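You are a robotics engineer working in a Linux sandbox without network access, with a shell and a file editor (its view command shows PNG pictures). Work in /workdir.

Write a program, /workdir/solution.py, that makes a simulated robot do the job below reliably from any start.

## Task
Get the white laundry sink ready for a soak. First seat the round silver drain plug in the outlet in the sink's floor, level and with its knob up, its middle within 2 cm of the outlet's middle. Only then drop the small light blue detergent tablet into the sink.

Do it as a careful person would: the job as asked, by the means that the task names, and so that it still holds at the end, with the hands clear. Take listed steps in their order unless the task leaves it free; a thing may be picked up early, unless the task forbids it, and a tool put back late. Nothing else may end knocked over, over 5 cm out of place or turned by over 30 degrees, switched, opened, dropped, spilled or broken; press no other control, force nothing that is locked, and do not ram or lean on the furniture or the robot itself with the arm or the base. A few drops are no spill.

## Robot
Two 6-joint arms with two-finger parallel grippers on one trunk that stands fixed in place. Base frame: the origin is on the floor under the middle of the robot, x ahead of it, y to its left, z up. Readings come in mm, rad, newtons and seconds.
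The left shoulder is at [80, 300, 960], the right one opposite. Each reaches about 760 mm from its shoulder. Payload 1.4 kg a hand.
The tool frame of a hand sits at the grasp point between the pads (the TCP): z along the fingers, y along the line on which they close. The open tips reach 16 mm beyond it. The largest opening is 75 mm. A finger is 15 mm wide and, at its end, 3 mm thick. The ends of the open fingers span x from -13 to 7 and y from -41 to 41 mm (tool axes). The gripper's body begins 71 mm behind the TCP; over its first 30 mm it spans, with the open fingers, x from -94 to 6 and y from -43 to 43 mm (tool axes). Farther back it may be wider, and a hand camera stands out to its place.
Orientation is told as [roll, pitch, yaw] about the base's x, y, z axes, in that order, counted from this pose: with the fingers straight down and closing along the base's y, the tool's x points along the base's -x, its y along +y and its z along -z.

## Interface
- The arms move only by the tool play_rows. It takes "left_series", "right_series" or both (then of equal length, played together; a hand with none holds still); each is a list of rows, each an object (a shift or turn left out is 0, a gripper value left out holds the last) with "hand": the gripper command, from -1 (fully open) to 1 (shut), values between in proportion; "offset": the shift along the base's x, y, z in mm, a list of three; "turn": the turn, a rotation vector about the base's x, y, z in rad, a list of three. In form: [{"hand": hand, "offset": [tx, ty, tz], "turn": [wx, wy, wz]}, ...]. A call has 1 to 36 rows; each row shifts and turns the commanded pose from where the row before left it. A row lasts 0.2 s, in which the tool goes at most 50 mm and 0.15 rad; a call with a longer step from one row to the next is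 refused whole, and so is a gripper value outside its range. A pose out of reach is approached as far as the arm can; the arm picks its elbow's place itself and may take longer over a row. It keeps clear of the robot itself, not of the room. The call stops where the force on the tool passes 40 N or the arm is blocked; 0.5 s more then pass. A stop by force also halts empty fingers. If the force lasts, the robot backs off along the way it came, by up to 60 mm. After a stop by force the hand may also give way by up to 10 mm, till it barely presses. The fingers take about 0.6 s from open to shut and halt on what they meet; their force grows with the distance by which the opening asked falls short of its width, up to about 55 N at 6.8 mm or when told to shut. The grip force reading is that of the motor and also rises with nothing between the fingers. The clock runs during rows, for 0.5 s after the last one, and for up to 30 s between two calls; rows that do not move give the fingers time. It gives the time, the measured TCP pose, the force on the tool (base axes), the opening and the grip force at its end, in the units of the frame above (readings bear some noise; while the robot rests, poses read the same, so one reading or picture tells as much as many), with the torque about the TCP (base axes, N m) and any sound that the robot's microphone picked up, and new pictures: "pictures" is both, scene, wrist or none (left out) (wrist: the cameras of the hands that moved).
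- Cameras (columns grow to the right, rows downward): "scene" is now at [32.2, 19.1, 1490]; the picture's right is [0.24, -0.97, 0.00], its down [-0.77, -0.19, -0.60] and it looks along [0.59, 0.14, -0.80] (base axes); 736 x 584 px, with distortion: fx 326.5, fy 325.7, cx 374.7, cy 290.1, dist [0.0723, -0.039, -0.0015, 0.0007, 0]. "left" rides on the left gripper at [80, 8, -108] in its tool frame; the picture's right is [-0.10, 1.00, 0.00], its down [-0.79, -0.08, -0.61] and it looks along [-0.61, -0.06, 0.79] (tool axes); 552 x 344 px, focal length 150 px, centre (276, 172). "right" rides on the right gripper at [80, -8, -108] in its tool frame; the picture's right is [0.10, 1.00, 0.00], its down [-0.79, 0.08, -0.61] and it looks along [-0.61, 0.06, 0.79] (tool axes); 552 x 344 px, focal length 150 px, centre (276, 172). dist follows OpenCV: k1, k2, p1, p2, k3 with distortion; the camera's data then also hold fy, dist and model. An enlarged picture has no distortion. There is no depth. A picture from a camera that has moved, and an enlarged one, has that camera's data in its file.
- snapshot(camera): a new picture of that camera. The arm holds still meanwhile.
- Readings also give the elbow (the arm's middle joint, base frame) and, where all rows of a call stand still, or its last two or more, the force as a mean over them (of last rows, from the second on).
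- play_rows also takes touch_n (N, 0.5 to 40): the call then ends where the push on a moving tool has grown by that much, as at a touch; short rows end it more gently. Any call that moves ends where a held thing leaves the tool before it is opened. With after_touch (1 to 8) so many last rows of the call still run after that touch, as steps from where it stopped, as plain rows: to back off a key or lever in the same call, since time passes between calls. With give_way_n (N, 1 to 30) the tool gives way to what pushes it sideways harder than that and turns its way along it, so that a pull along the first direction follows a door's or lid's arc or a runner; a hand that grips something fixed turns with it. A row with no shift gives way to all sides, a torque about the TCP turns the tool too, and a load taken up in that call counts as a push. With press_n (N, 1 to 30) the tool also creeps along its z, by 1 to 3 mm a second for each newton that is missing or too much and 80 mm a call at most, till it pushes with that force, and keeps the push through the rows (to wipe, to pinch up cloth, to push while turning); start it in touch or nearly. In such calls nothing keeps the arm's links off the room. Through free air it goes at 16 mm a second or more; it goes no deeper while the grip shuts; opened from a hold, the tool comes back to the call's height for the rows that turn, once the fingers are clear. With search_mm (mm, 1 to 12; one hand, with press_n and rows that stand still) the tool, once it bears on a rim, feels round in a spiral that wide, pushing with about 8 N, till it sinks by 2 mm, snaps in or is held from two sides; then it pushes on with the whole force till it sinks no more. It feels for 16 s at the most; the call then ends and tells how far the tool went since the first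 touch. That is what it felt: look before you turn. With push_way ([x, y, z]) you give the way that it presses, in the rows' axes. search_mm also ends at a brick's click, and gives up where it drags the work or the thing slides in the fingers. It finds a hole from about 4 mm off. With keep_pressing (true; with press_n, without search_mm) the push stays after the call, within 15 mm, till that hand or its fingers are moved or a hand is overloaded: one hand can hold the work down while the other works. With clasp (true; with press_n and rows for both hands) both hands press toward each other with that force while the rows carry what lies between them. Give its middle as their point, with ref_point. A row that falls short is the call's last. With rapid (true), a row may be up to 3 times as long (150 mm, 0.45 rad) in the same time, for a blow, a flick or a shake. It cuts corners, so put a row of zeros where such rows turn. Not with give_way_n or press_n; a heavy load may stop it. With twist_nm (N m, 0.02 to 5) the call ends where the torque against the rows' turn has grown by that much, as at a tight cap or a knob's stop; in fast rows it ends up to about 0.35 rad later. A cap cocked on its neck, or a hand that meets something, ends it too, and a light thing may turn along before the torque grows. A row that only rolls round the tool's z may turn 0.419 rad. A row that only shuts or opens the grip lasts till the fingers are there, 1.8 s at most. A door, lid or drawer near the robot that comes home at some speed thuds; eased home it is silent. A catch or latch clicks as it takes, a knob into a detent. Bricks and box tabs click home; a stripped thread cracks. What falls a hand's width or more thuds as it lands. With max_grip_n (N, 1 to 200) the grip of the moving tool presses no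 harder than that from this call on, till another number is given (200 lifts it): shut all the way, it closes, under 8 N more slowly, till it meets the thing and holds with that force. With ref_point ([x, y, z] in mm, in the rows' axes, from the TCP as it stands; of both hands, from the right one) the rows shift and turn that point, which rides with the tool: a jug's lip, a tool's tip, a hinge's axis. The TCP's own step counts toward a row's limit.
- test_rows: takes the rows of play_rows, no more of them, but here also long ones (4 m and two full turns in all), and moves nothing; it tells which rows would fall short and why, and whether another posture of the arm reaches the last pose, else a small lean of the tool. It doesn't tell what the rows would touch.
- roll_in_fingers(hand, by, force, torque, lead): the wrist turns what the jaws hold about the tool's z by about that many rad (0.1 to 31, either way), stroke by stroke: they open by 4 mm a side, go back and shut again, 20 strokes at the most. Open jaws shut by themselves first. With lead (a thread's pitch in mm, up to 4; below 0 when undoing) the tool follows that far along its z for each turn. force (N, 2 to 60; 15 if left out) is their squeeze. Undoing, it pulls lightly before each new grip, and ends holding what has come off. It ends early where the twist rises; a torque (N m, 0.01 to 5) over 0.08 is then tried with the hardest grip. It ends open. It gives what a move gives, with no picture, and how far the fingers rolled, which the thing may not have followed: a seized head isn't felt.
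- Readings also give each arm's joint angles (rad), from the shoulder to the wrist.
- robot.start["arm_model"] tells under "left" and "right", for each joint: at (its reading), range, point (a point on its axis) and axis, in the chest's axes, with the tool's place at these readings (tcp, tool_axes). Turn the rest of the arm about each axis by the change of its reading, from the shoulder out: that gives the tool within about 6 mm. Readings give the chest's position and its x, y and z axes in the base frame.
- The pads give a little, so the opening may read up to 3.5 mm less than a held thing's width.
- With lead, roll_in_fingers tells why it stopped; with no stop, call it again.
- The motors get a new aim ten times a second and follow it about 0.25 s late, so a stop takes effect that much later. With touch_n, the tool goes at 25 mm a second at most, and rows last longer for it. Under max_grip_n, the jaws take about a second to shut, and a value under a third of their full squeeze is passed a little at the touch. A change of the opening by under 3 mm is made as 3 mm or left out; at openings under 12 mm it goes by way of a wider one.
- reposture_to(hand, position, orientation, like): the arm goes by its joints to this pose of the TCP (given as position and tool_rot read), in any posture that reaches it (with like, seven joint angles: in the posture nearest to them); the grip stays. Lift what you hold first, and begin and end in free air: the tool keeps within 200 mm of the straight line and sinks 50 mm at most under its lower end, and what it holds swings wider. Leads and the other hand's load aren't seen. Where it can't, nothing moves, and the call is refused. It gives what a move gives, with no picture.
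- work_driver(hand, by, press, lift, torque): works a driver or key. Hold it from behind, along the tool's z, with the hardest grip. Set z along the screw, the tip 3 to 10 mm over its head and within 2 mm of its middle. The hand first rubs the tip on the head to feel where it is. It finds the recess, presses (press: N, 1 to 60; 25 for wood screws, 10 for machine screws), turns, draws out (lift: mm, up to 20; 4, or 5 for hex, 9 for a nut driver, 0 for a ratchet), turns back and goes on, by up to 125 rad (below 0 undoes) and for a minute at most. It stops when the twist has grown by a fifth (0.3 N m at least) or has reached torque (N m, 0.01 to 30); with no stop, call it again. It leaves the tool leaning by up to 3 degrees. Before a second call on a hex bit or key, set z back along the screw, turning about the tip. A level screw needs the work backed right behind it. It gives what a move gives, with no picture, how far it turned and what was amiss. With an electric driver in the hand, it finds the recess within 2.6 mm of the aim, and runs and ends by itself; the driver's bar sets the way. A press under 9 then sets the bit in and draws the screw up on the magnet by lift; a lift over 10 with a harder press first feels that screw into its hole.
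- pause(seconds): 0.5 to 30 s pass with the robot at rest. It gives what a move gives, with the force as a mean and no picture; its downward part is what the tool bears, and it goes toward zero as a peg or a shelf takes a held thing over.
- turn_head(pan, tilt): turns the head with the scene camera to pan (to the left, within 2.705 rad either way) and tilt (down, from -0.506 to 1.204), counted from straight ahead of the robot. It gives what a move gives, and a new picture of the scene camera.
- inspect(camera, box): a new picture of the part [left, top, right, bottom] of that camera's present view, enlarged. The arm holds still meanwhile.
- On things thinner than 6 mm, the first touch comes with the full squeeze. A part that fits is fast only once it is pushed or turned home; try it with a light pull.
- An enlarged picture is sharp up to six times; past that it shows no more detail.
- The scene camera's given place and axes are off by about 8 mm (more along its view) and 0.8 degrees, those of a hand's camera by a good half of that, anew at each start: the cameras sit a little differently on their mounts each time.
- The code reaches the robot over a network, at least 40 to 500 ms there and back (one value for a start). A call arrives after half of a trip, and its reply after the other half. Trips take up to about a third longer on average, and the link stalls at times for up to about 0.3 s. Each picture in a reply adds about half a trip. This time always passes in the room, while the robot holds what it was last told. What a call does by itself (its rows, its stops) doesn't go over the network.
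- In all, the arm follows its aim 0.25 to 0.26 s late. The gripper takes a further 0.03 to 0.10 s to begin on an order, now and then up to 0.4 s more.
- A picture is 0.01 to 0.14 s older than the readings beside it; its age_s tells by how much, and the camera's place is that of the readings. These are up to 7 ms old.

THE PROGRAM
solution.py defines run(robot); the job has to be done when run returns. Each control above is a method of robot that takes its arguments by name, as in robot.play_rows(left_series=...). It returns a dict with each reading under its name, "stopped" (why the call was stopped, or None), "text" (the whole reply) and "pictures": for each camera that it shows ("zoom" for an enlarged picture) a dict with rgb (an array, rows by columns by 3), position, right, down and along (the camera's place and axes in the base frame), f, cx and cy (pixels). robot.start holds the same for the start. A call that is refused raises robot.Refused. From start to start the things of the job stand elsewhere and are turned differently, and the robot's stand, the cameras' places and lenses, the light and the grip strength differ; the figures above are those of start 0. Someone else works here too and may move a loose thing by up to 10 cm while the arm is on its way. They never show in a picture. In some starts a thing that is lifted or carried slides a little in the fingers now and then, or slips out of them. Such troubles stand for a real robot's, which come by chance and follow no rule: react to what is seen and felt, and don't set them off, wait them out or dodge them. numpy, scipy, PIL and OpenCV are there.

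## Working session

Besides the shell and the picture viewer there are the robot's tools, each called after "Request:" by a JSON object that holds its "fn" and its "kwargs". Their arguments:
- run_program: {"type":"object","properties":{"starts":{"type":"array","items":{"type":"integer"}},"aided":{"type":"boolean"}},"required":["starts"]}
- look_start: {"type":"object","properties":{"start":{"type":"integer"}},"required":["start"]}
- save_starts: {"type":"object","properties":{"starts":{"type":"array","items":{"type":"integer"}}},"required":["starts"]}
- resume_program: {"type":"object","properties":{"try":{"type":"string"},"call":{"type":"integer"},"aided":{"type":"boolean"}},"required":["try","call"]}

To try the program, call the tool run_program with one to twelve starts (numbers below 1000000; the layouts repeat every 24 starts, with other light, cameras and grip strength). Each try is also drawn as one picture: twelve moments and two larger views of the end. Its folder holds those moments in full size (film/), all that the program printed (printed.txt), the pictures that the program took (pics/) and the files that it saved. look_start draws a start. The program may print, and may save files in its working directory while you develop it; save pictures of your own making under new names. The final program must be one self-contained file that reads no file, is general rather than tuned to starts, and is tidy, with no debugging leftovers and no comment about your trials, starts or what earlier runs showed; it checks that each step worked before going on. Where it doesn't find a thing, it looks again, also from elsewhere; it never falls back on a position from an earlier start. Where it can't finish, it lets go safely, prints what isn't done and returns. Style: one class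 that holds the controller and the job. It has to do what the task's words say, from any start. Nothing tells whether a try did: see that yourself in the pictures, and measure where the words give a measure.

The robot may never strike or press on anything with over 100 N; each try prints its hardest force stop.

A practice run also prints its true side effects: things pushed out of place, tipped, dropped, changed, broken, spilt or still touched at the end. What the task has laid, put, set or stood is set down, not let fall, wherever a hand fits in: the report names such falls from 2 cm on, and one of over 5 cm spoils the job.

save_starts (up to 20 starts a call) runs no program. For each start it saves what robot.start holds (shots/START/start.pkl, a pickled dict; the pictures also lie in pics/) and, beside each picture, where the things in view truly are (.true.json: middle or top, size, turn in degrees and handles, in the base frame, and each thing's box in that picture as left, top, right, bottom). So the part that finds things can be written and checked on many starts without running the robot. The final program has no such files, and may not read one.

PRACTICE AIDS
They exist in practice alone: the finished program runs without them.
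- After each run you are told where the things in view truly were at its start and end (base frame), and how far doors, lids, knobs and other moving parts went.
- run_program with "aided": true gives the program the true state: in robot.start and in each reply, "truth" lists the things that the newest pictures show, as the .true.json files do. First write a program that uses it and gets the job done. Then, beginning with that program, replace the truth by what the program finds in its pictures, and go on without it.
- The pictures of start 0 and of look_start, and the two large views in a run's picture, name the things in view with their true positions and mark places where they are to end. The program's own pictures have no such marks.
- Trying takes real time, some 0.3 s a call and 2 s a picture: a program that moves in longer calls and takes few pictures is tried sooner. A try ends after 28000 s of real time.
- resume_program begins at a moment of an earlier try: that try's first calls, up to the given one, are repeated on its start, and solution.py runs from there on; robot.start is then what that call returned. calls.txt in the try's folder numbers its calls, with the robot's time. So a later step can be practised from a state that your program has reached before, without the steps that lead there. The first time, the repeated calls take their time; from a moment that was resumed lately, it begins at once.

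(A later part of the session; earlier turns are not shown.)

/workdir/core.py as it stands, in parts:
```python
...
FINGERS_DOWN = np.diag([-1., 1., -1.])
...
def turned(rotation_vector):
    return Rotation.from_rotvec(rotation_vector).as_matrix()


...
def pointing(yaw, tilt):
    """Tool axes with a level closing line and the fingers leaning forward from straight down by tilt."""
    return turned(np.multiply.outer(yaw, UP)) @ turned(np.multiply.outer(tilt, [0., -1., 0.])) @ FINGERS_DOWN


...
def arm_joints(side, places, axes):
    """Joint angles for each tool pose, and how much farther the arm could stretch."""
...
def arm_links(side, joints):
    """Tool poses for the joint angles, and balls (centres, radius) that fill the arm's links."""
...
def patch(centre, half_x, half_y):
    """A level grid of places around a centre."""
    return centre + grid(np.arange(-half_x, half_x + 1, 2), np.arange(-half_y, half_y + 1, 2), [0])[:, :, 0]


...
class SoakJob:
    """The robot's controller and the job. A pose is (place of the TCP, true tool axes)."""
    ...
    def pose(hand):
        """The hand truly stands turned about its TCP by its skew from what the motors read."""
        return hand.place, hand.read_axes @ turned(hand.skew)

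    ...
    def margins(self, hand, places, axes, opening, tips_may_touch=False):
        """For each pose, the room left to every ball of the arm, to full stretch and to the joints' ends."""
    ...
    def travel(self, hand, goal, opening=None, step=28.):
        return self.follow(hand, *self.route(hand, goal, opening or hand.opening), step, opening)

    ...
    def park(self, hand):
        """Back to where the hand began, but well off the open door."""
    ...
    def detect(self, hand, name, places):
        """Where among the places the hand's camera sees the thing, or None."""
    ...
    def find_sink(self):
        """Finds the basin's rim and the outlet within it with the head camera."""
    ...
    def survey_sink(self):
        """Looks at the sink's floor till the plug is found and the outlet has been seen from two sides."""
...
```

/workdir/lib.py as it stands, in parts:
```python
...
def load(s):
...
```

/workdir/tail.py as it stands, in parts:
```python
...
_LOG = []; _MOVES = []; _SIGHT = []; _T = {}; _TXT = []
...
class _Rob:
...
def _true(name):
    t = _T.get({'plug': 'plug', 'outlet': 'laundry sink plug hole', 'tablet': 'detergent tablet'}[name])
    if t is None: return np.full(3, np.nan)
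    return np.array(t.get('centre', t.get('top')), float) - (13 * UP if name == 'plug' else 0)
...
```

```bash
cd /workdir && sed -n 305,606p core.py
```

```text
        return ((seen @ ways).max(0) - extent) / pixels_per_mm(view, pose[:3]) + TABLET_ROUNDING

    fits = [least_squares(misfit, np.r_[guess, yaw], x_scale=[1, 1, 1, .05], loss="soft_l1", max_nfev=40)
            for yaw in np.arange(4) * np.pi / 4]
    best = min(fits, key=lambda fit: fit.cost)
    return np.sqrt(np.mean(best.fun ** 2)), best.x[:3], best.x[3]


def fit_tablet(view, places):
    """Middle and yaw of the light blue block that lies among the places, or None."""
    red, green, blue = colours(view)
    blueness = np.log(blue / red)
    blueness -= np.median(blueness[green > .6 * np.median(green)])
    pink = (red > 1.6 * green).astype(np.float32)
    area = (places.min((0, 1)) - 50, places.max((0, 1)) + 50)
    matches = []
    for level in (.08, .13, .2):
        for outline in blobs((blueness > level) & (red < 1.15 * green)):
            middle = outline.mean(0)
            guess = on_level(view, middle[None], places[0, 0, 2])[0]
            size = cv2.contourArea(outline) / pixels_per_mm(view, guess) ** 2
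            on_print = sample(pink, (middle + 1.3 * (outline - middle))[None]).mean() > .5
            if box_distance(guess, area) < 0 and 300 < size < 2500 and not on_print:
                misfit, place, yaw = fit_block(view, outline, guess)
                if misfit < 1.2 and np.linalg.norm(place - guess) < .25 * np.linalg.norm(guess - view.origin):
                    matches.append((misfit + level, place, yaw))
    return min(matches, key=lambda match: match[0])[1:] if matches else None


class SoakJob:
    """The robot's controller and the job. A pose is (place of the TCP, true tool axes)."""

    def __init__(self, robot):
        self.robot = robot
        self.left, self.right = self.new_hand("left"), self.new_hand("right")
        self.head_view = self.outlet_from_head = None
        self.sink_axes = np.eye(3)
        self.tower_shots = []
        self.done = {"plug": False, "tablet": False}

    def run(self):
        try:
            self.find_sink()
            self.seat_plug()
            self.drop_tablet()
            self.keep_plug_seated()
            print("The plug is seated and the tablet lies in the sink.")
        except (RuntimeError, self.robot.Refused) as trouble:
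            self.let_go()
            steps = {"plug": "seating the plug", "tablet": "dropping the tablet into the sink"}
            undone = [step for name, step in steps.items() if not self.done[name]] or ["clearing the hands"]
            print(f"Stopped, as {trouble}. Not done: {' and '.join(undone)}.")

    # ---- The hands' state

    def new_hand(self, side):
        hand = SimpleNamespace(side=side, skew=np.zeros(3), sink=None, taken_at=None,
                               sightings=[], marks={}, moves=Counter(), tablet_yaw=0., eye_known=False, clutter=[])
        self.read(hand, self.robot.start)
        hand.home = (hand.place, hand.read_axes)
        hand.lens = as_view(self.robot.start["pictures"][side])
        hand.lens.origin = (hand.lens.origin - hand.place) @ hand.read_axes
        hand.lens.axes = hand.lens.axes @ hand.read_axes
        hand.eye = hand.lens.origin
        return hand

    @staticmethod
    def read(hand, reply):
        hand.place = np.array(reply[hand.side + "_position"], float)
        hand.read_axes = Rotation.from_euler("xyz", reply[hand.side + "_tool_rot"]).as_matrix() @ FINGERS_DOWN
        hand.opening = reply[hand.side + "_opening"]

    @staticmethod
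    def pose(hand):
        """The hand truly stands turned about its TCP by its skew from what the motors read."""
        return hand.place, hand.read_axes @ turned(hand.skew)

    def in_room(self, hand, offset):
        return hand.sink + np.asarray(offset, float) @ self.sink_axes.T

    def in_sink_frame(self, hand, points):
        return (points - hand.sink) @ self.sink_axes

    # ---- Planning

    def margins(self, hand, places, axes, opening, tips_may_touch=False):
        """For each pose, the room left to every ball of the arm, to full stretch and to the joints' ends."""
        joints, stretch = arm_joints(hand.side, places, axes)
        read_joints, read_stretch = arm_joints(hand.side, places, axes @ turned(-hand.skew))
        links, parts = arm_links(hand.side, joints)[2], hand_balls(hand.side, opening)
        centres = np.concatenate([np.stack([centre for centre, _ in links], 1),
                                  places[:, None] + parts[:, :3] @ axes.transpose(0, 2, 1)], 1)
        centres = self.in_sink_frame(hand, centres)
        below = np.minimum(centres[..., 2], box_distance(centres, TOWER))
        if tips_may_touch:
            below[:, -2:] += 2 * WANTED_MARGIN
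        wall = np.hypot(np.maximum(abs(off_basin_wall(centres)) - 4, 0), np.maximum(centres[..., 2] - RIM_HEIGHT - 5, 0))
        room = np.min([below, wall] + [box_distance(centres, box) for box in [*FIXTURES, *hand.clutter]], 0)
        travel_left = np.min([joints - JOINT_LOW, JOINT_HIGH - joints, read_joints - JOINT_LOW, JOINT_HIGH - read_joints], 0)
        travel_left[:, 2] = JOINT_HIGH[2] - joints[:, 2]
        return np.c_[room - np.r_[[radius for _, radius in links], parts[:, 3]],
                     3 * np.minimum(stretch + 2, read_stretch), 200 * travel_left]

    def grip_worth(self, hand, places, axes, opening):
        """Rates poses by their least margin, there and on the way down, and by how little the hand has to turn."""
        margin = np.min([self.margins(hand, places + height * UP, axes, opening, True).min(1)
                         for height in (0., *HOVER_HEIGHTS)], 0)
        turn = np.linalg.norm(turn_between(self.pose(hand)[1], axes), axis=1)
        return np.where(margin > LEAST_MARGIN, np.minimum(margin, WANTED_MARGIN) - 6 * turn, -np.inf)

    def route(self, hand, goal, opening):
        """A curve to the goal that keeps off the room; a hand that carries something keeps its tilt."""
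        start = self.pose(hand)
        units = np.array([100, 100, 100, .5, .4 if hand.taken_at is None else 0])

        at_ends = self.margins(hand, *curve(start, goal, np.zeros((3, 5)), 2), opening)

        def faults(bends):
            places, axes = curve(start, goal, bends.reshape(3, 5) * units, 36)
            # Next to either end, no part has to keep much more room than it has there.
            allowed = at_ends + .3 * np.linalg.norm(places[:, None] - places[[0, -1]], axis=2)[..., None]
            lack = np.minimum(allowed.min(1), WANTED_MARGIN) - self.margins(hand, places, axes, opening)
            steps = np.linalg.norm(np.diff(places, axis=0), axis=1)
            return np.r_[np.linalg.norm(np.maximum(lack, 0) ** 2, axis=1) / 15, steps / 6, 5 * bends]

        routes = []
        for rise in (0., 1., 2.5):
            fit = least_squares(faults, np.r_[0, 0, rise, np.zeros(12)], ftol=.003, max_nfev=40)
            places, axes = curve(start, goal, fit.x.reshape(3, 5) * units, 150)
            routes.append((self.margins(hand, places, axes, opening).min(), places, axes))
            if routes[-1][0] > min(at_ends.min(), 20) - 2:
                break
        margin, places, axes = max(routes, key=lambda found: found[0])
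        if margin < min(at_ends.min() - 2, LEAST_MARGIN):
            raise RuntimeError(f"the {hand.side} hand has no free way")
        return places, axes

    # ---- Moving

    def play(self, hand, rows, **options):
        reply = self.robot.play_rows(**{hand.side + "_series": rows}, **options)
        self.read(hand, reply)
        return not reply["stopped"]

    def follow(self, hand, places, axes, step, opening=None):
        """Runs along poses, easing in and out. False if it was stopped."""
        turns = np.linalg.norm(turn_between(axes[:-1], axes[1:]), axis=1)
        lengths = np.r_[0, np.cumsum(np.maximum(np.linalg.norm(np.diff(places, axis=0), axis=1), 330 * turns))]
        count = int(1.5 * lengths[-1] / step) + 2
        picks = np.searchsorted(lengths, lengths[-1] * (1 - np.cos(np.linspace(0, np.pi, count + 1))) / 2)
        picks[-1] = len(lengths) - 1
        places, axes = places[picks], axes[picks] @ turned(-hand.skew)
        rows = [{"offset": shift.tolist(), "turn": turn.tolist()}
                for shift, turn in zip(np.diff(places, axis=0), turn_between(axes[:-1], axes[1:]))] + [{}, {}]
        if opening is not None:
            rows[0]["hand"] = 1 - 2 * opening / FULL_OPENING
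        return all(self.play(hand, rows[first:first + 36]) for first in range(0, len(rows), 36))

    def glide(self, hand, goal, step=10.):
        return self.follow(hand, *curve(self.pose(hand), goal, np.zeros((3, 5)), 100), step)

    def travel(self, hand, goal, opening=None, step=28.):
        return self.follow(hand, *self.route(hand, goal, opening or hand.opening), step, opening)

    def settle(self, hand, goal, tolerance=2.):
        """Goes straight to the goal, then takes up what the joints' friction leaves. False if it stays off."""
        for gain in (1, 1, 1.5, 1.5, 1.5, 1.5, 1.5):
            place, axes = self.pose(hand)
            aim = place + gain * (goal[0] - place), turned(gain * turn_between(axes, goal[1])) @ axes
            if not self.glide(hand, aim, 7.):
                return False
            if np.linalg.norm(goal[0] - hand.place) < tolerance:
                return True
        return np.linalg.norm(goal[0] - hand.place) < tolerance + 3

    def rise(self, hand, height):
        place, axes = self.pose(hand)
        return self.glide(hand, (place + height * UP, axes))

    def go_to_lookout(self, hand, lookout):
        offset, yaw, tilt = lookout
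        return self.travel(hand, (self.in_room(hand, offset), self.sink_axes @ pointing(yaw, tilt)), FULL_OPENING)

    def park(self, hand):
        """Back to where the hand began, but well off the open door."""
        offset = self.in_sink_frame(hand, hand.home[0])
        offset[1:] = np.maximum(offset[1:], [-480, RIM_HEIGHT + 70])
        for _ in range(3):
            if self.travel(hand, (self.in_room(hand, offset), hand.home[1])):
                return
        raise RuntimeError(f"the {hand.side} hand cannot get back")

    @staticmethod
    def holds(hand, name):
        return GRIPS[name].narrowest < hand.opening < GRIPS[name].widest

    def take(self, hand, name, choose_grip):
        """Comes down on a thing, looking again at each step, then grips and lifts it. False if a step fails."""
        for height in HOVER_HEIGHTS:
            axes, opening = choose_grip()
            above = grip_place(name, hand.marks[name], axes) + height * UP
            if not (self.travel(hand, (above, axes), opening) and self.spot(hand, name)):
                return False
        place = grip_place(name, hand.marks[name], axes)
        if np.linalg.norm((place - above)[:2]) > 12:
            return False
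        if self.settle(hand, (place, axes)):
            self.play(hand, [{"hand": 1}, {}, {}], max_grip_n=GRIPS[name].force)
            hand.moves[name] += 1
            if self.holds(hand, name):
                hand.taken_at = self.pose(hand)
                return self.carry(hand, name, (place + CARRY_HEIGHT * UP, axes), 8.)
        self.release(hand, opening)
        return False

    def carry(self, hand, name, goal, step):
        """Takes the held thing to the goal. False, with the hand open and raised, if it was lost."""
        for _ in range(3):
            arrived = self.travel(hand, goal, step=step)
            if not arrived:
                self.read(hand, self.robot.pause(seconds=1))
            if not self.holds(hand, name):
                self.release(hand, KNOB_OPENING)
                return False
            if arrived:
                return True
        raise RuntimeError(f"the {hand.side} hand is blocked")

    def release(self, hand, opening):
        self.play(hand, [{"hand": 1 - 2 * opening / FULL_OPENING}, {}])
        hand.taken_at = None
        self.rise(hand, HOVER_HEIGHTS[0])

    def let_go(self):
        """Puts what a hand holds back where it was taken, and clears the hands."""
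        for hand in (self.left, self.right):
            try:
                if hand.taken_at is not None:
                    place, axes = hand.taken_at
                    if self.travel(hand, (place + CARRY_HEIGHT * UP, axes)):
                        self.glide(hand, (place, axes))
                        self.release(hand, hand.opening + 25)
                if hand.sink is not None:
                    self.park(hand)
            except (RuntimeError, self.robot.Refused) as trouble:
                print(f"The {hand.side} hand stays where it is, as {trouble}.")

    # ---- Looking

    def enlarge(self, camera, view, points):
        """An enlarged picture of the points, or None if their middle is out of the camera's view."""
        pixels, size = project(view, points.reshape(-1, 3)), np.array(view.rgb.shape[1::-1])
        low, high = np.clip(pixels.min(0), 0, size), np.clip(pixels.max(0), 0, size)
        if np.prod(high - low) < .3 * np.prod(np.ptp(pixels, axis=0)):
            return None
        half = size / 2 * np.clip(((high - low) / size).max(), 1 / 6, 1)
        middle = np.clip((low + high) / 2, half, size - half)
        box = np.round(np.r_[middle - half, middle + half]).astype(int).tolist()
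        return as_view(self.robot.inspect(camera=camera, box=box)["pictures"]["zoom"])

    def shoot(self, hand, points):
        """A picture of the points by the hand's camera, with the hand's pose at that moment, or None."""
        aim = SimpleNamespace(picture=hand.lens, place=hand.place, read_axes=hand.read_axes)
        picture = self.enlarge(hand.side, self.view_of(hand, aim), points)
        if picture is None:
            return None
        hand.read_axes = Rotation.from_matrix(picture.axes.T @ hand.lens.axes).as_matrix()
        hand.place = picture.origin - hand.read_axes @ hand.lens.origin
        return SimpleNamespace(picture=picture, place=hand.place, read_axes=hand.read_axes)

    @staticmethod
    def view_of(hand, shot):
        """The shot's picture with the camera's pose as it is best known now."""
        axes = shot.read_axes @ turned(hand.skew)
        return SimpleNamespace(rgb=shot.picture.rgb, focal=shot.picture.focal, centre=shot.picture.centre,
                               origin=shot.place + axes @ hand.eye, axes=hand.lens.axes @ axes.T)

    def calibrate_eye(self, hand):
        """Finds where the camera truly sits on the hand from where it sees the open fingers."""
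        if hand.eye_known or hand.opening < FULL_OPENING - 1:
            return
        shifts = grid(*[np.arange(-16, 17)] * 2) @ np.array([[.8, 0, .6], [0, 1, 0]])
        place, axes = self.pose(hand)
        view = self.view_of(hand, self.shoot(hand, place + (shifts[::32, ::32, None] + FINGER_EDGES[:, 0]) @ axes.T))
        place, axes = self.pose(hand)
        score, found = fit_shape(view, (FINGER_EDGES @ axes.T, np.zeros((1, 3)), 0), place + shifts @ axes.T)
        if score > .09:
            hand.eye, hand.eye_known = hand.eye - (found - place) @ axes, True

    def detect(self, hand, name, places):
        """Where among the places the hand's camera sees the thing, or None."""
        shot = self.shoot(hand, places[::len(places) - 1, ::places.shape[1] - 1, None] + circles((36, 12, 8))[:, 0])
        if shot is None:
            return None
        view = self.view_of(hand, shot)
        if name == "tablet":
            place, hand.tablet_yaw = fit_tablet(view, places) or (None, hand.tablet_yaw)
            return place
        score, place = fit_shape(view, SHAPES[name], places)
        return place if score > LEAST_SCORE else None

    def spot(self, hand, name, reach=24):
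```

```bash
cd /workdir && cat runs/007_start10/trace.txt; cat lib.py; nproc
```

```text
rim 0.2 [547.5 140.  550. ] 0 0.7s
  fit#0 outlet 0.218 [ -2.7 -10.1  14. ] 0.3s
t=1 route left [457.5 170.  885. ] [-0.   8.6] margin 70 at 0 by 28 end 100 by 12 len 142 0.0s
  moved True miss [-3.4  1.2  1.4] [-0.2  0.4 -0.4]
  fit#1 fingers 0.166  0.2s
  eye [ 2.1  4.8 -3.3]
  fit#2 outlet 0.189 [-15.8  31.6 -34.4] 0.4s
  fit#3 outlet 0.183 [-25.9  33.1  -9.4] 0.1s
  note outlet 0 err [-5.5  8.6 -1.7] skew [ 3.8 -3.5  0.6]
  fit#4 plug 0.089 [-13.3  14.    2.7] 1.1s
  fit#5 plug 0.080 [ -2.9   5.5 -14.2] 0.2s
  note plug 0 err [ 1.7 -0.1 -3.2] skew [ 5.1 -4.5 -0.1]
t=5 route left [475.6  71.1 789.5] [-22.9  17.2] margin 45 at 149 by 15 end 45 by 15 len 141 0.0s
  moved True miss [ 1.8 -0.9  1.4] [-0.1 -0.3  0.9]
  eye [ 2.1  4.8 -3.3]
  fit#6 outlet 0.209 [ 1.7  0.4 -8.1] 0.3s
  note outlet 0 err [ 1.6  3.  -3.3] skew [ 4.5 -4.4  0.7]
  fit#7 plug 0.084 [-0.3  1.7 -6.9] 0.1s
  note plug 0 err [-1.1  2.  -5.1] skew [ 4.4 -4.5  1. ]
= plug_is_on_outlet False
t=11 route left [572.8 155.  679.7] [-24.   47.5] margin 45 at 3 by 15 end 85 by 10 len 169 0.0s
  moved True miss [ 2.8 -1.3  2.6] [ 0.2 -0.3  0. ]
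  fit#8 outlet 0.158 [  3.8  -2.2 -20.4] 0.2s
  note outlet 0 err [ -4.4  -2.1 -14.8] skew [ 5.7 -3.   0.2]
t=15 route left [607.2   2.4 647.2] [-36.  45.] margin 71 at 149 by 19 end 71 by 19 len 158 0.0s
  moved True miss [1.1 2.4 0.4] [-0.3 -0.4 -0.1]
  fit#9 plug 0.059 [ -1.   -3.5 -17.3] 0.3s
  note plug 0 err [ -2.   -1.1 -14.2] skew [ 5.1 -3.3  0.4]
t=18 route left [613.8   2.9 593.6] [-36.   47.5] margin 40 at 149 by 27 end 40 by 27 len 55 0.0s
  moved True miss [ 3.4 -3.8  4.5] [ 0.4  0.  -0. ]
  fit#10 plug 0.066 [  9.5  -5.6 -21.7] 0.3s
  note plug 0 err [  7.   -2.2 -18. ] skew [ 4.2 -4.4  1.6]
   OUT OF REACH
  moved True miss [10.1 -7.6 24.6] [-1.1 -3.5 -0.1]
   OUT OF REACH
  moved True miss [-28.6  13.2 -31.5] [ 2.2  3.5 -0.4]
   OUT OF REACH
  moved True miss [-16.8   6.5  -9.9] [ 0.7  1.  -0.3]
   OUT OF REACH
  moved True miss [ 2.3 -3.4 17.6] [-1.1 -2.2 -0.2]
   OUT OF REACH
  moved True miss [-22.3  10.6 -17.7] [ 1.1  2.3 -0.2]
   OUT OF REACH
  moved True miss [ 6.  -4.  23.4] [-1.9 -3.  -0.1]
   OUT OF REACH
  moved True miss [10.8 -7.  24.6] [-3.  -4.3 -0. ]
  grip 44.0
   STOP play_rows stopped in row 15 (left hand): the arm was blocked; the commanded pose is now the measured one
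  moved False miss [17.1 -8.6 30.2] [-1.8 -3.6 -0.1]
= take False
t=36 route left [458.  181.9 874.9] [-0.   8.6] margin 61 at 0 by 19 end 81 by 33 len 334 0.0s
  moved True miss [ 3.7 -3.6 -3.1] [ 0.3  0.1 -0.9]
  eye [ 2.1  4.8 -3.3]
  fit#11 plug 0.089 [-8.6 16.   5.8] 1.1s
  fit#12 plug 0.089 [-1.8  5.7 -9.5] 0.2s
  note plug 1 err [-0.8  2.7 -2.6] skew [ 5.1 -4.   0.5]
= plug_is_on_outlet False
t=41 route left [545.8 -42.2 650.6] [-60.   42.5] margin 36 at 149 by 19 end 36 by 19 len 323 0.0s
  moved True miss [ 3.2  3.4 12. ] [-0.6 -0.1  1.2]
  fit#13 plug 0.068 [ -6.2   3.  -13.7] 0.3s
  note plug 1 err [ -4.4   5.7 -11.6] skew [ 4.4 -4.1  1.5]
t=48 route left [542.2 -39.2 596.5] [-60.   42.5] margin 33 at 149 by 19 end 33 by 19 len 66 0.0s
  moved True miss [ 0.7 -1.6 -0. ] [-0.1  0.2 -0.1]
  fit#14 plug 0.058 [  2.7  -1.7 -17.6] 0.3s
  note plug 1 err [  1.6   1.3 -14.9] skew [ 4.  -4.9  2.2]
  moved True miss [ 3.9 -3.4  3.6] [-0.5 -0.9 -0.5]
  moved True miss [ 1.2 -1.1  1. ] [-0.  -0.4 -0.1]
  grip 19.6
t=58 route left [548.2 -43.6 591.3] [-60.   42.5] margin 7 at 0 by 27 end 32 by 17 len 28 0.0s
  moved True miss [-10.5   6.3 -19.4] [0.7 1.1 0.2]
= take True
t=60 route left [578.8 156.2 597.4] [-60.   41.4] margin 15 at 0 by 28 end 40 by 27 len 200 0.1s
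  moved True miss [-2.8 -2.2 -0.7] [0.  1.2 0.3]
  moved True miss [ 4.8 -1.1 14.2] [-0.1 -0.5 -0.2]
  moved True miss [ 2.7 -0.8  1.5] [-0.1 -0.6 -0.3]
  moved True miss [ 2.  -0.5  1.2] [-0.2 -0.6 -0.1]
  moved True miss [-2.4  0.2 -0.6] [-0.   0.7 -0. ]
  grip 44.2
  moved True miss [ -4.4   1.  -13.2] [0.1 0.6 0. ]
= put_plug True
  fit#15 plug 0.075 [ -3.6   3.3 -13.2] 0.3s
  note plug 2 err [ -6.8   4.4 -11.8] skew [ 4.8 -3.8  0.8]
= plug_is_on_outlet True
t=78 route left [400.6 300.  906.5] [-0.6  0.9] margin 55 at 87 by 15 end 65 by 33 len 358 0.0s
  moved True miss [ 0.4 -1.9  2.1] [-0.3  0.5 -0.7]
  fit#16 plug 0.085 [ 4.7 -8.1 -0.2] 0.4s
= plug_is_seated True
t=84 route right [ 507.5 -330.  1045. ] [-0.  34.4] margin 82 at 35 by 28 end 101 by 21 len 197 0.0s
  moved True miss [-0.7  0.6 -2.8] [0.1 0.6 0.1]
  fit#17 fingers 0.169  0.3s
  eye [1.5 0.9 3.2]
  fit#18 tablet (array([ 36.3,  -1.4, -34.6]), -3) 0.0s
  fit#19 tablet (array([ 10.6,  -1.6, -13.9]), -2) 0.0s
  note tablet 0 err [10.9 -2.  -2.4] skew [ 0.1 -2.2 -0.1]
  clutter [-11, -725, 310, 75, -607, 342] [187, -510, 310, 371, -382, 570]
t=88 route right [ 517.5 -230.   987.6] [-20.1  34.4] margin 101 at 0 by 21 end 114 by 27 len 114 0.1s
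  moved True miss [-1.  -2.4  4. ] [-0.1 -0.7  0.1]
  eye [1.5 0.9 3.2]
  fit#21 tablet (array([13.7, -8.7, -5.2]), -1) 0.0s
  note tablet 0 err [ 6.1 -6.3 -2.9] skew [ 1.  -1.3 -1.3]
  clutter [-9, -735, 310, 80, -614, 342] [179, -511, 310, 357, -386, 570] [-7, -797, 310, 93, -622, 342] [178, -583, 310, 428, -410, 570]
= survey_tower True
t=91 route right [ 655.5 -338.1  950.7] [-36.5  45. ] margin 29 at 149 by 20 end 29 by 20 len 180 0.1s
  moved True miss [1.9 4.7 3.1] [ 0.1 -0.4  0.3]
  fit#23 tablet (array([ 3.6, -7.2, -4.8]), -1) 0.1s
  note tablet 0 err [ 3.5 -5.1 -4.6] skew [ 0.7 -0.7 -0.1]
t=95 route right [ 653.1 -337.   904.2] [-37.   42.5] margin 27 at 149 by 20 end 27 by 20 len 50 0.1s
  moved True miss [ 1.5 -2.6  3.8] [-0.2 -0.4 -0.3]
  fit#24 tablet (array([ 5.9, -6. , -5.3]), -2) 0.1s
  note tablet 0 err [ 4.8 -5.1 -4.6] skew [ 0.5 -1.   0.1]
  moved True miss [ 1.6 -1.4  1.4] [ 0.1  0.1 -0.2]
  moved True miss [ 1.7 -0.6  0.8] [ 0.  -0.1 -0.2]
  grip 25.6
t=104 route right [ 654.4 -337.   902.3] [-37.   42.5] margin 4 at 0 by 27 end 31 by 27 len 27 0.1s
  moved True miss [ -3.9   0.1 -15.2] [-0.   1.4 -0. ]
= take True
  fit#25 plug 0.086 [ 4.7 -8.1 -0.2] 0.3s
= plug_is_seated True
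t=107 route right [512.4 -35.8 600.4] [-40.   41.4] margin 16 at 0 by 28 end 39 by 27 len 563 0.4s
  moved True miss [ 1.1 -0.   9.2] [0.4 0.  0. ]
  moved True miss [3.  2.6 0.2] [ 0.6 -0.4  0. ]
  grip 49.6
  moved True miss [ -4.6  -3.3 -12.7] [-0.7  0.7  0.1]
= put_tablet True
  fit#26 tablet (array([ 2.7, -0.6, -3.1]), -2) 0.1s
  note tablet 1 err [ 1.8 -0.1 -2. ] skew [ 0.5 -1.2 -0. ]
t=126 route right [ 396.9 -300.8  918. ] [0.2 0.4] margin 27 at 77 by 27 end 67 by 33 len 498 0.5s
  moved True miss [2.  3.5 8.5] [ 0.1 -0.7 -0.2]
  fit#27 plug 0.085 [ 4.7 -8.1 -0.2] 0.3s
= plug_is_seated True
import numpy as np, cv2, pickle, json
from scipy.spatial.transform import Rotation as Rot
def load(s):
    d=pickle.load(open(f'shots/{s}/start.pkl','rb'))
    th={}
    for c in ['scene','left','right']:
        for t in json.load(open(f'shots/{s}/pics/000_{c}.true.json'))['things']:
            n=t['name']
            if n=='bath soap box' and t['centre'][2]<800: continue
            th.setdefault(n,t)
    return d,th
def proj(p,X):
    X=np.asarray(X,float)-p['position']
    z=X@p['along']; x=X@p['right']/z; y=X@p['down']/z
    if 'dist' in p:
        k1,k2,p1,p2,k3=p['dist']; r2=x*x+y*y; g=1+k1*r2+k2*r2**2+k3*r2**3
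        x,y=x*g+2*p1*x*y+p2*(r2+2*x*x), y*g+p1*(r2+2*y*y)+2*p2*x*y
    return np.stack([p['f']*x+p['cx'],p.get('fy',p['f'])*y+p['cy']],-1)
def rectify(p,c,z,half,res):
    xs=np.arange(half[0],-half[0],-res); ys=np.arange(half[1],-half[1],-res)
    X=np.stack(np.broadcast_arrays(c[0]+xs[:,None],c[1]+ys[None,:],z),-1)
    uv=proj(p,X).astype(np.float32)-0.5
    return cv2.remap(p['rgb'],uv[...,0],uv[...,1],cv2.INTER_LINEAR)
2
```

```bash
cd /workdir && cat > v1.py <<'EOF'
import sys,pickle,glob,numpy as np
from core import *
np.set_printoptions(precision=1,suppress=True,linewidth=160)
def fk(side,place,axes,dq):
    q,_=arm_joints(side,place[None],axes[None])
    p0,a0,_=arm_links(side,q); p1,a1,_=arm_links(side,q+dq)
    return place+p1[0]-p0[0], a1[0]@a0[0].T@axes
def resid(S,side,model,x):
    out=[]
    for _,s,tr,eye,i in S:
        if model=='skew': p,a=s.place,s.read_axes@turned(x[:3])
        elif model=='skew+t': p,a=s.place+s.read_axes@x[3:6]*100,s.read_axes@turned(x[:3])
        else: p,a=fk(side,s.place,s.read_axes,x[:6])
        m=(tr-p)@a-s.seen; d=m@s.ray
        out.append(np.r_[m-d*s.ray,d*(.15 if s.label[0]=='tablet' else .4)])
    return np.array(out)
for run in sys.argv[1:]:
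    M,SS,st=pickle.load(open(f'runs/{run}/moves.pkl','rb'))
    for side in ('left','right'):
        S=[s for s in SS if s[0]==side and np.isfinite(s[2]).all()]
        if len(S)<3: continue
        for model in ('skew','skew+t','joint'):
            f=least_squares(lambda x:np.r_[resid(S,side,model,x).ravel(),x/.06],np.zeros(6))
            r=np.linalg.norm(resid(S,side,model,f.x),axis=1)
            extra=''
            if model=='joint':
                h=np.array(st[side+'_position']); p,a=fk(side,h,FINGERS_DOWN,f.x); extra=f'home err {p-h}'
            print(run,side,model,np.degrees(f.x),'rms %.1f'%np.sqrt(np.mean(r**2)),r,extra)
EOF
python3 v1.py 007_start10 007_start4 007_start22 006_start0 006_start10
```

```text
007_start10 left skew [ 5.1 -5.2  1.4  0.   0.   0. ] rms 10.0 [ 4.9  3.6  4.9  3.3 11.7 11.  15.5  4.1 12.3 14.  13.1] 
007_start10 left skew+t [ 5.4 -2.   0.5 -7.7  1.5 -5.3] rms 3.5 [2.7 2.8 3.3 1.3 2.7 1.7 6.5 2.5 4.6 3.5 3.3] 
007_start10 left joint [ 0.8 -2.8  5.6 -7.2 -3.7 -0.1] rms 6.3 [ 6.2  8.5  4.2  4.7  4.5  6.8 10.3  7.1  2.6  7.1  3.3] home err [ 4.1 -6.3 -8.5]
007_start10 right skew [-0.3 -1.2 -0.1  0.   0.   0. ] rms 2.3 [2.8 2.6 1.6 2.2 1.9] 
007_start10 right skew+t [-0.2 -0.7 -0.6  0.5  0.3 -4. ] rms 1.6 [1.6 1.5 1.2 1.  2.2] 
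007_start10 right joint [ 0.7 -0.6  0.5 -0.2 -0.9 -1.8] rms 2.1 [3.2 2.4 1.5 1.1 1.6] home err [-1.1  0.4  1.5]
007_start4 left skew [ 0.7  0.2 -6.4  0.   0.   0. ] rms 3.5 [2.9 2.9 2.7 2.3 2.8 4.8 5.4 2.7] 
007_start4 left skew+t [ 1.4 -0.7 -6.9  2.7  1.9 -0.6] rms 1.8 [1.7 0.4 2.2 1.7 2.1 1.5 1.5 2.4] 
007_start4 left joint [ 1.1 -0.9  2.4 -1.9 -1.3 -6.1] rms 2.2 [2.1 2.3 1.9 2.1 2.5 1.8 2.3 2.2] home err [-3.6 -1.8 -4.5]
007_start4 right skew [ 2.   3.  -6.1  0.   0.   0. ] rms 6.4 [ 6.3  4.6  4.3  5.  10. ] 
007_start4 right skew+t [ 0.6 -0.1 -6.6  4.7 -2.7 -3.5] rms 4.5 [3.5 4.2 3.  4.2 6.5] 
007_start4 right joint [ 0.4 -0.   0.5  0.6 -0.7 -4.9] rms 4.3 [2.9 2.9 3.  4.6 6.8] home err [-5.2 -3.7 -1.3]
007_start22 left skew [ 1.4 -1.1  5.   0.   0.   0. ] rms 3.8 [0.8 4.3 3.7 3.  1.6 3.3 4.4 5.2 5.5 4.2 2.4] 
007_start22 left skew+t [ 2.2 -0.8  4.5 -0.5  2.8 -0.3] rms 2.5 [0.6 1.8 2.2 4.1 2.4 0.4 3.2 2.6 2.2 3.7 1.9] 
007_start22 left joint [ 0.6 -0.1  0.7 -1.3 -1.8  4.6] rms 3.1 [3.  1.9 3.  2.7 2.1 3.3 4.3 3.1 2.7 3.5 3.4] home err [ 2.2  1.8 -2.8]
007_start22 right skew [ 1.4  0.2 -2.9  0.   0.   0. ] rms 2.8 [1.8 3.4 1.5 1.  4.5] 
007_start22 right skew+t [ 0.7 -1.  -2.6  1.8 -1.6 -3.6] rms 1.7 [0.8 0.7 0.9 1.8 3. ] 
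007_start22 right joint [ 0.4  0.6 -1.7  2.3 -1.6 -0.2] rms 1.4 [1.  0.6 1.  1.6 2.3] home err [-1.2 -2.6  4.3]Traceback (most recent call last):
  File "/workdir/v1.py", line 18, in <module>
    M,SS,st=pickle.load(open(f'runs/{run}/moves.pkl','rb'))
                        ~~~~^^^^^^^^^^^^^^^^^^^^^^^^^^^^^^
FileNotFoundError: [Errno 2] No such file or directory: 'runs/006_start0/moves.pkl'
```

```bash
cd /workdir && cat > explore3.py <<'EOF'

def run(robot):
    r = _Rob(robot); job = SoakJob(r); job.find_sink(); job.survey_sink(); hand = job.left
    rng = np.random.default_rng(1); out = []; n = 0
    for _ in range(400):
        yaw, tilt = rng.uniform(-1.2, 1.2), rng.uniform(0, 1.0)
        axes = pointing(yaw, tilt)
        name = 'outlet' if rng.random() < .6 else 'plug'
        place = hand.marks[name] + np.r_[rng.uniform(-40, 40, 2), rng.uniform(60, 160)] - 30 * axes[:, 2]
        if job.margins(hand, place[None], axes[None], 75.).min() < 35: continue
        try: job.travel(hand, (place, axes), 75.)
        except RuntimeError: continue
        rep = r.pause(seconds=.5)
        for nm in ('outlet', 'plug'):
            if np.linalg.norm(hand.marks[nm] - hand.place) > 230: continue
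            p = job.detect(hand, nm, patch(hand.marks[nm], 36, 36))
            if p is not None:
                out.append(dict(name=nm, place=hand.place, axes=hand.read_axes, seen=(p - hand.place) @ job.pose(hand)[1], eye=hand.eye, lens=hand.lens.origin, true=_true(nm), q=rep['left_joint angles'], score=_LOG[-1]['out'][0], pose=n, last=_MOVES[-1][0]))
        n += 1
        if n >= 30: break
    pickle.dump((out, robot.start['left_position'], robot.start['arm_model']), open('ex.pkl', 'wb')); print(n, len(out))
    job.park(hand)
EOF
cat core.py tail.py explore3.py > solution.py
```

```text
(no output)
```

Request:
{"fn": "run_program", "kwargs": {"starts": [10,18,7], "aided": true}}

```text
start 10: the program ran to its end; ended at 192 s after 119 calls; force stops 0; side effects: none; picture: runs/008_start10/film.png
truly, at the start (base frame, mm): plug middle [620.0, 1.0, 563.0], turned -173.0 degrees; laundry sink plug hole top [575.0, 150.0, 550.0], turned -90.0 degrees; detergent tablet middle [655.0, -336.0, 868.0], turned -48.0 degrees; laundry sink inside top [545.0, 150.0, 550.0], turned -90.0 degrees; bath soap box middle [560.0, -508.0, 875.0], turned -90.0 degrees; pink tower drawer middle [597.0, -380.0, 729.0], slid to 0.0 (shut 0.0, open 281.0); bath soap box middle [612.0, -281.0, 681.0], turned -91.0 degrees; bath soap box middle [610.0, -378.0, 681.0], turned -88.0 degrees; lantern switch middle [705.0, -310.0, 889.0], turned to -0.0 degrees (shut 0.0, open 50.0); bath soap box middle [678.0, -281.0, 681.0], turned -88.0 degrees; bath soap box middle [676.0, -377.0, 681.0], turned -90.0 degrees; emergency lantern middle [760.0, -310.0, 980.0], turned -90.0 degrees; green tower drawer middle [597.0, -380.0, 521.0], slid to 0.0 (shut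 0.0, open 281.0)
truly, at the end (base frame, mm): plug middle [620.0, 1.0, 563.0], turned -173.0 degrees; laundry sink plug hole top [575.0, 150.0, 550.0], turned -90.0 degrees; detergent tablet middle [655.0, -336.0, 868.0], turned -48.0 degrees; laundry sink inside top [545.0, 150.0, 550.0], turned -90.0 degrees; bath soap box middle [560.0, -508.0, 875.0], turned -90.0 degrees; pink tower drawer middle [597.0, -380.0, 729.0], slid to 0.0 (shut 0.0, open 281.0); bath soap box middle [612.0, -281.0, 681.0], turned -91.0 degrees; bath soap box middle [610.0, -378.0, 681.0], turned -88.0 degrees; lantern switch middle [705.0, -310.0, 889.0], turned to -0.0 degrees (shut 0.0, open 50.0); bath soap box middle [678.0, -281.0, 681.0], turned -88.0 degrees; bath soap box middle [676.0, -377.0, 681.0], turned -90.0 degrees; emergency lantern middle [760.0, -310.0, 980.0], turned -90.0 degrees; green tower drawer middle [597.0, -380.0, 521.0], slid to 0.0 (shut 0.0, open 281.0)
truly, parts that move: pink tower drawer slides from 0 (shut) to 281 (open) mm: 0 at the start, 0 to 0 on the way, 0 at the end; lantern switch turns from 0 (shut) to 50 (open) degrees: -0 at the start, -0 to -0 on the way, -0 at the end; green tower drawer slides from 0 (shut) to 281 (open) mm: 0 at the start, 0 to 0 on the way, 0 at the end; tap spout turns from 0 (shut) to 60 (open) degrees: 0 at the start, 0 to 0 on the way, 0 at the end; hot tap turns from 0 (shut) to 85 (open) degrees: 0 at the start, 0 to 0 on the way, 0 at the end; cold tap turns from 0 (shut) to 85 (open) degrees: 0 at the start, 0 to 0 on the way, 0 at the end
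30 41

start 18: the program ran to its end; ended at 219 s after 130 calls; force stops 0; side effects: none; picture: runs/008_start18/film.png
truly, at the start (base frame, mm): plug middle [607.0, 57.0, 563.0], turned 83.0 degrees; laundry sink plug hole top [575.0, 150.0, 550.0], turned -90.0 degrees; detergent tablet middle [598.0, -243.0, 868.0], turned 29.0 degrees; laundry sink inside top [545.0, 150.0, 550.0], turned -90.0 degrees; bath soap box middle [560.0, -480.0, 875.0], turned -90.0 degrees; pink tower drawer middle [597.0, -380.0, 729.0], slid to 0.0 (shut 0.0, open 281.0); bath soap box middle [612.0, -281.0, 681.0], turned -91.0 degrees; bath soap box middle [610.0, -378.0, 681.0], turned -88.0 degrees; lantern switch middle [705.0, -310.0, 889.0], turned to -0.0 degrees (shut 0.0, open 50.0); bath soap box middle [678.0, -281.0, 681.0], turned -88.0 degrees; bath soap box middle [676.0, -377.0, 681.0], turned -90.0 degrees; emergency lantern middle [760.0, -310.0, 980.0], turned -90.0 degrees; green tower drawer middle [597.0, -380.0, 521.0], slid to 0.0 (shut 0.0, open 281.0)
truly, at the end (base frame, mm): plug middle [607.0, 57.0, 563.0], turned 83.0 degrees; laundry sink plug hole top [575.0, 150.0, 550.0], turned -90.0 degrees; detergent tablet middle [598.0, -243.0, 868.0], turned 29.0 degrees; laundry sink inside top [545.0, 150.0, 550.0], turned -90.0 degrees; bath soap box middle [560.0, -480.0, 875.0], turned -90.0 degrees; pink tower drawer middle [597.0, -380.0, 729.0], slid to 0.0 (shut 0.0, open 281.0); bath soap box middle [612.0, -281.0, 681.0], turned -91.0 degrees; bath soap box middle [610.0, -378.0, 681.0], turned -88.0 degrees; lantern switch middle [705.0, -310.0, 889.0], turned to -0.0 degrees (shut 0.0, open 50.0); bath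 soap box middle [678.0, -281.0, 681.0], turned -88.0 degrees; bath soap box middle [676.0, -377.0, 681.0], turned -90.0 degrees; emergency lantern middle [760.0, -310.0, 980.0], turned -90.0 degrees; green tower drawer middle [597.0, -380.0, 521.0], slid to 0.0 (shut 0.0, open 281.0)
truly, parts that move: pink tower drawer slides from 0 (shut) to 281 (open) mm: 0 at the start, 0 to 0 on the way, 0 at the end; lantern switch turns from 0 (shut) to 50 (open) degrees: -0 at the start, -0 to -0 on the way, -0 at the end; green tower drawer slides from 0 (shut) to 281 (open) mm: 0 at the start, 0 to 0 on the way, 0 at the end; hot tap turns from 0 (shut) to 85 (open) degrees: 0 at the start, 0 to 0 on the way, 0 at the end; tap spout turns from 0 (shut) to 60 (open) degrees: 0 at the start, 0 to 0 on the way, 0 at the end; cold tap turns from 0 (shut) to 85 (open) degrees: 0 at the start, 0 to 0 on the way, 0 at the end
30 55

start 7: the program ran to its end; ended at 243 s after 128 calls; force stops 0; side effects: none; picture: runs/008_start7/film.png
truly, at the start (base frame, mm): plug middle [590.0, 44.0, 563.0], turned 7.0 degrees; laundry sink plug hole top [575.0, 100.0, 550.0], turned -90.0 degrees; laundry sink inside top [545.0, 100.0, 550.0], turned -90.0 degrees; pink tower drawer middle [597.0, -430.0, 729.0], slid to 0.0 (shut 0.0, open 281.0); bath soap box middle [622.0, -500.0, 875.0], turned -90.0 degrees; lantern switch middle [705.0, -360.0, 889.0], turned to -0.0 degrees (shut 0.0, open 50.0); bath soap box middle [678.0, -331.0, 681.0], turned -88.0 degrees; bath soap box middle [676.0, -427.0, 681.0], turned -90.0 degrees; bath soap box middle [612.0, -524.0, 681.0], turned -91.0 degrees; emergency lantern middle [760.0, -360.0, 980.0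], turned -90.0 degrees; bath soap box middle [676.0, -524.0, 681.0], turned -93.0 degrees; green tower drawer middle [597.0, -430.0, 521.0], slid to 0.0 (shut 0.0, open 281.0)
truly, at the end (base frame, mm): plug middle [590.0, 44.0, 563.0], turned 7.0 degrees; laundry sink plug hole top [575.0, 100.0, 550.0], turned -90.0 degrees; laundry sink inside top [545.0, 100.0, 550.0], turned -90.0 degrees; pink tower drawer middle [597.0, -430.0, 729.0], slid to 0.0 (shut 0.0, open 281.0); bath soap box middle [622.0, -500.0, 875.0], turned -90.0 degrees; lantern switch middle [705.0, -360.0, 889.0], turned to -0.0 degrees (shut 0.0, open 50.0); bath soap box middle [610.0, -428.0, 681.0], turned -88.0 degrees; bath soap box middle [678.0, -331.0, 681.0], turned -88.0 degrees; bath soap box middle [676.0, -427.0, 681.0], turned -90.0 degrees; bath soap box middle [612.0, -524.0, 681.0], turned -91.0 degrees; emergency lantern middle [760.0, -360.0, 980.0], turned -90.0 degrees; green tower drawer middle [597.0, -430.0, 521.0], slid to 0.0 (shut 0.0, open 281.0)
truly, parts that move: pink tower drawer slides from 0 (shut) to 281 (open) mm: 0 at the start, 0 to 0 on the way, 0 at the end; lantern switch turns from 0 (shut) to 50 (open) degrees: -0 at the start, -0 to -0 on the way, -0 at the end; green tower drawer slides from 0 (shut) to 281 (open) mm: 0 at the start, 0 to 0 on the way, 0 at the end; hot tap turns from 0 (shut) to 85 (open) degrees: 0 at the start, 0 to 0 on the way, 0 at the end; tap spout turns from 0 (shut) to 60 (open) degrees: 0 at the start, 0 to 0 on the way, 0 at the end; cold tap turns from 0 (shut) to 85 (open) degrees: 0 at the start, 0 to 0 on the way, 0 at the end
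30 54
```

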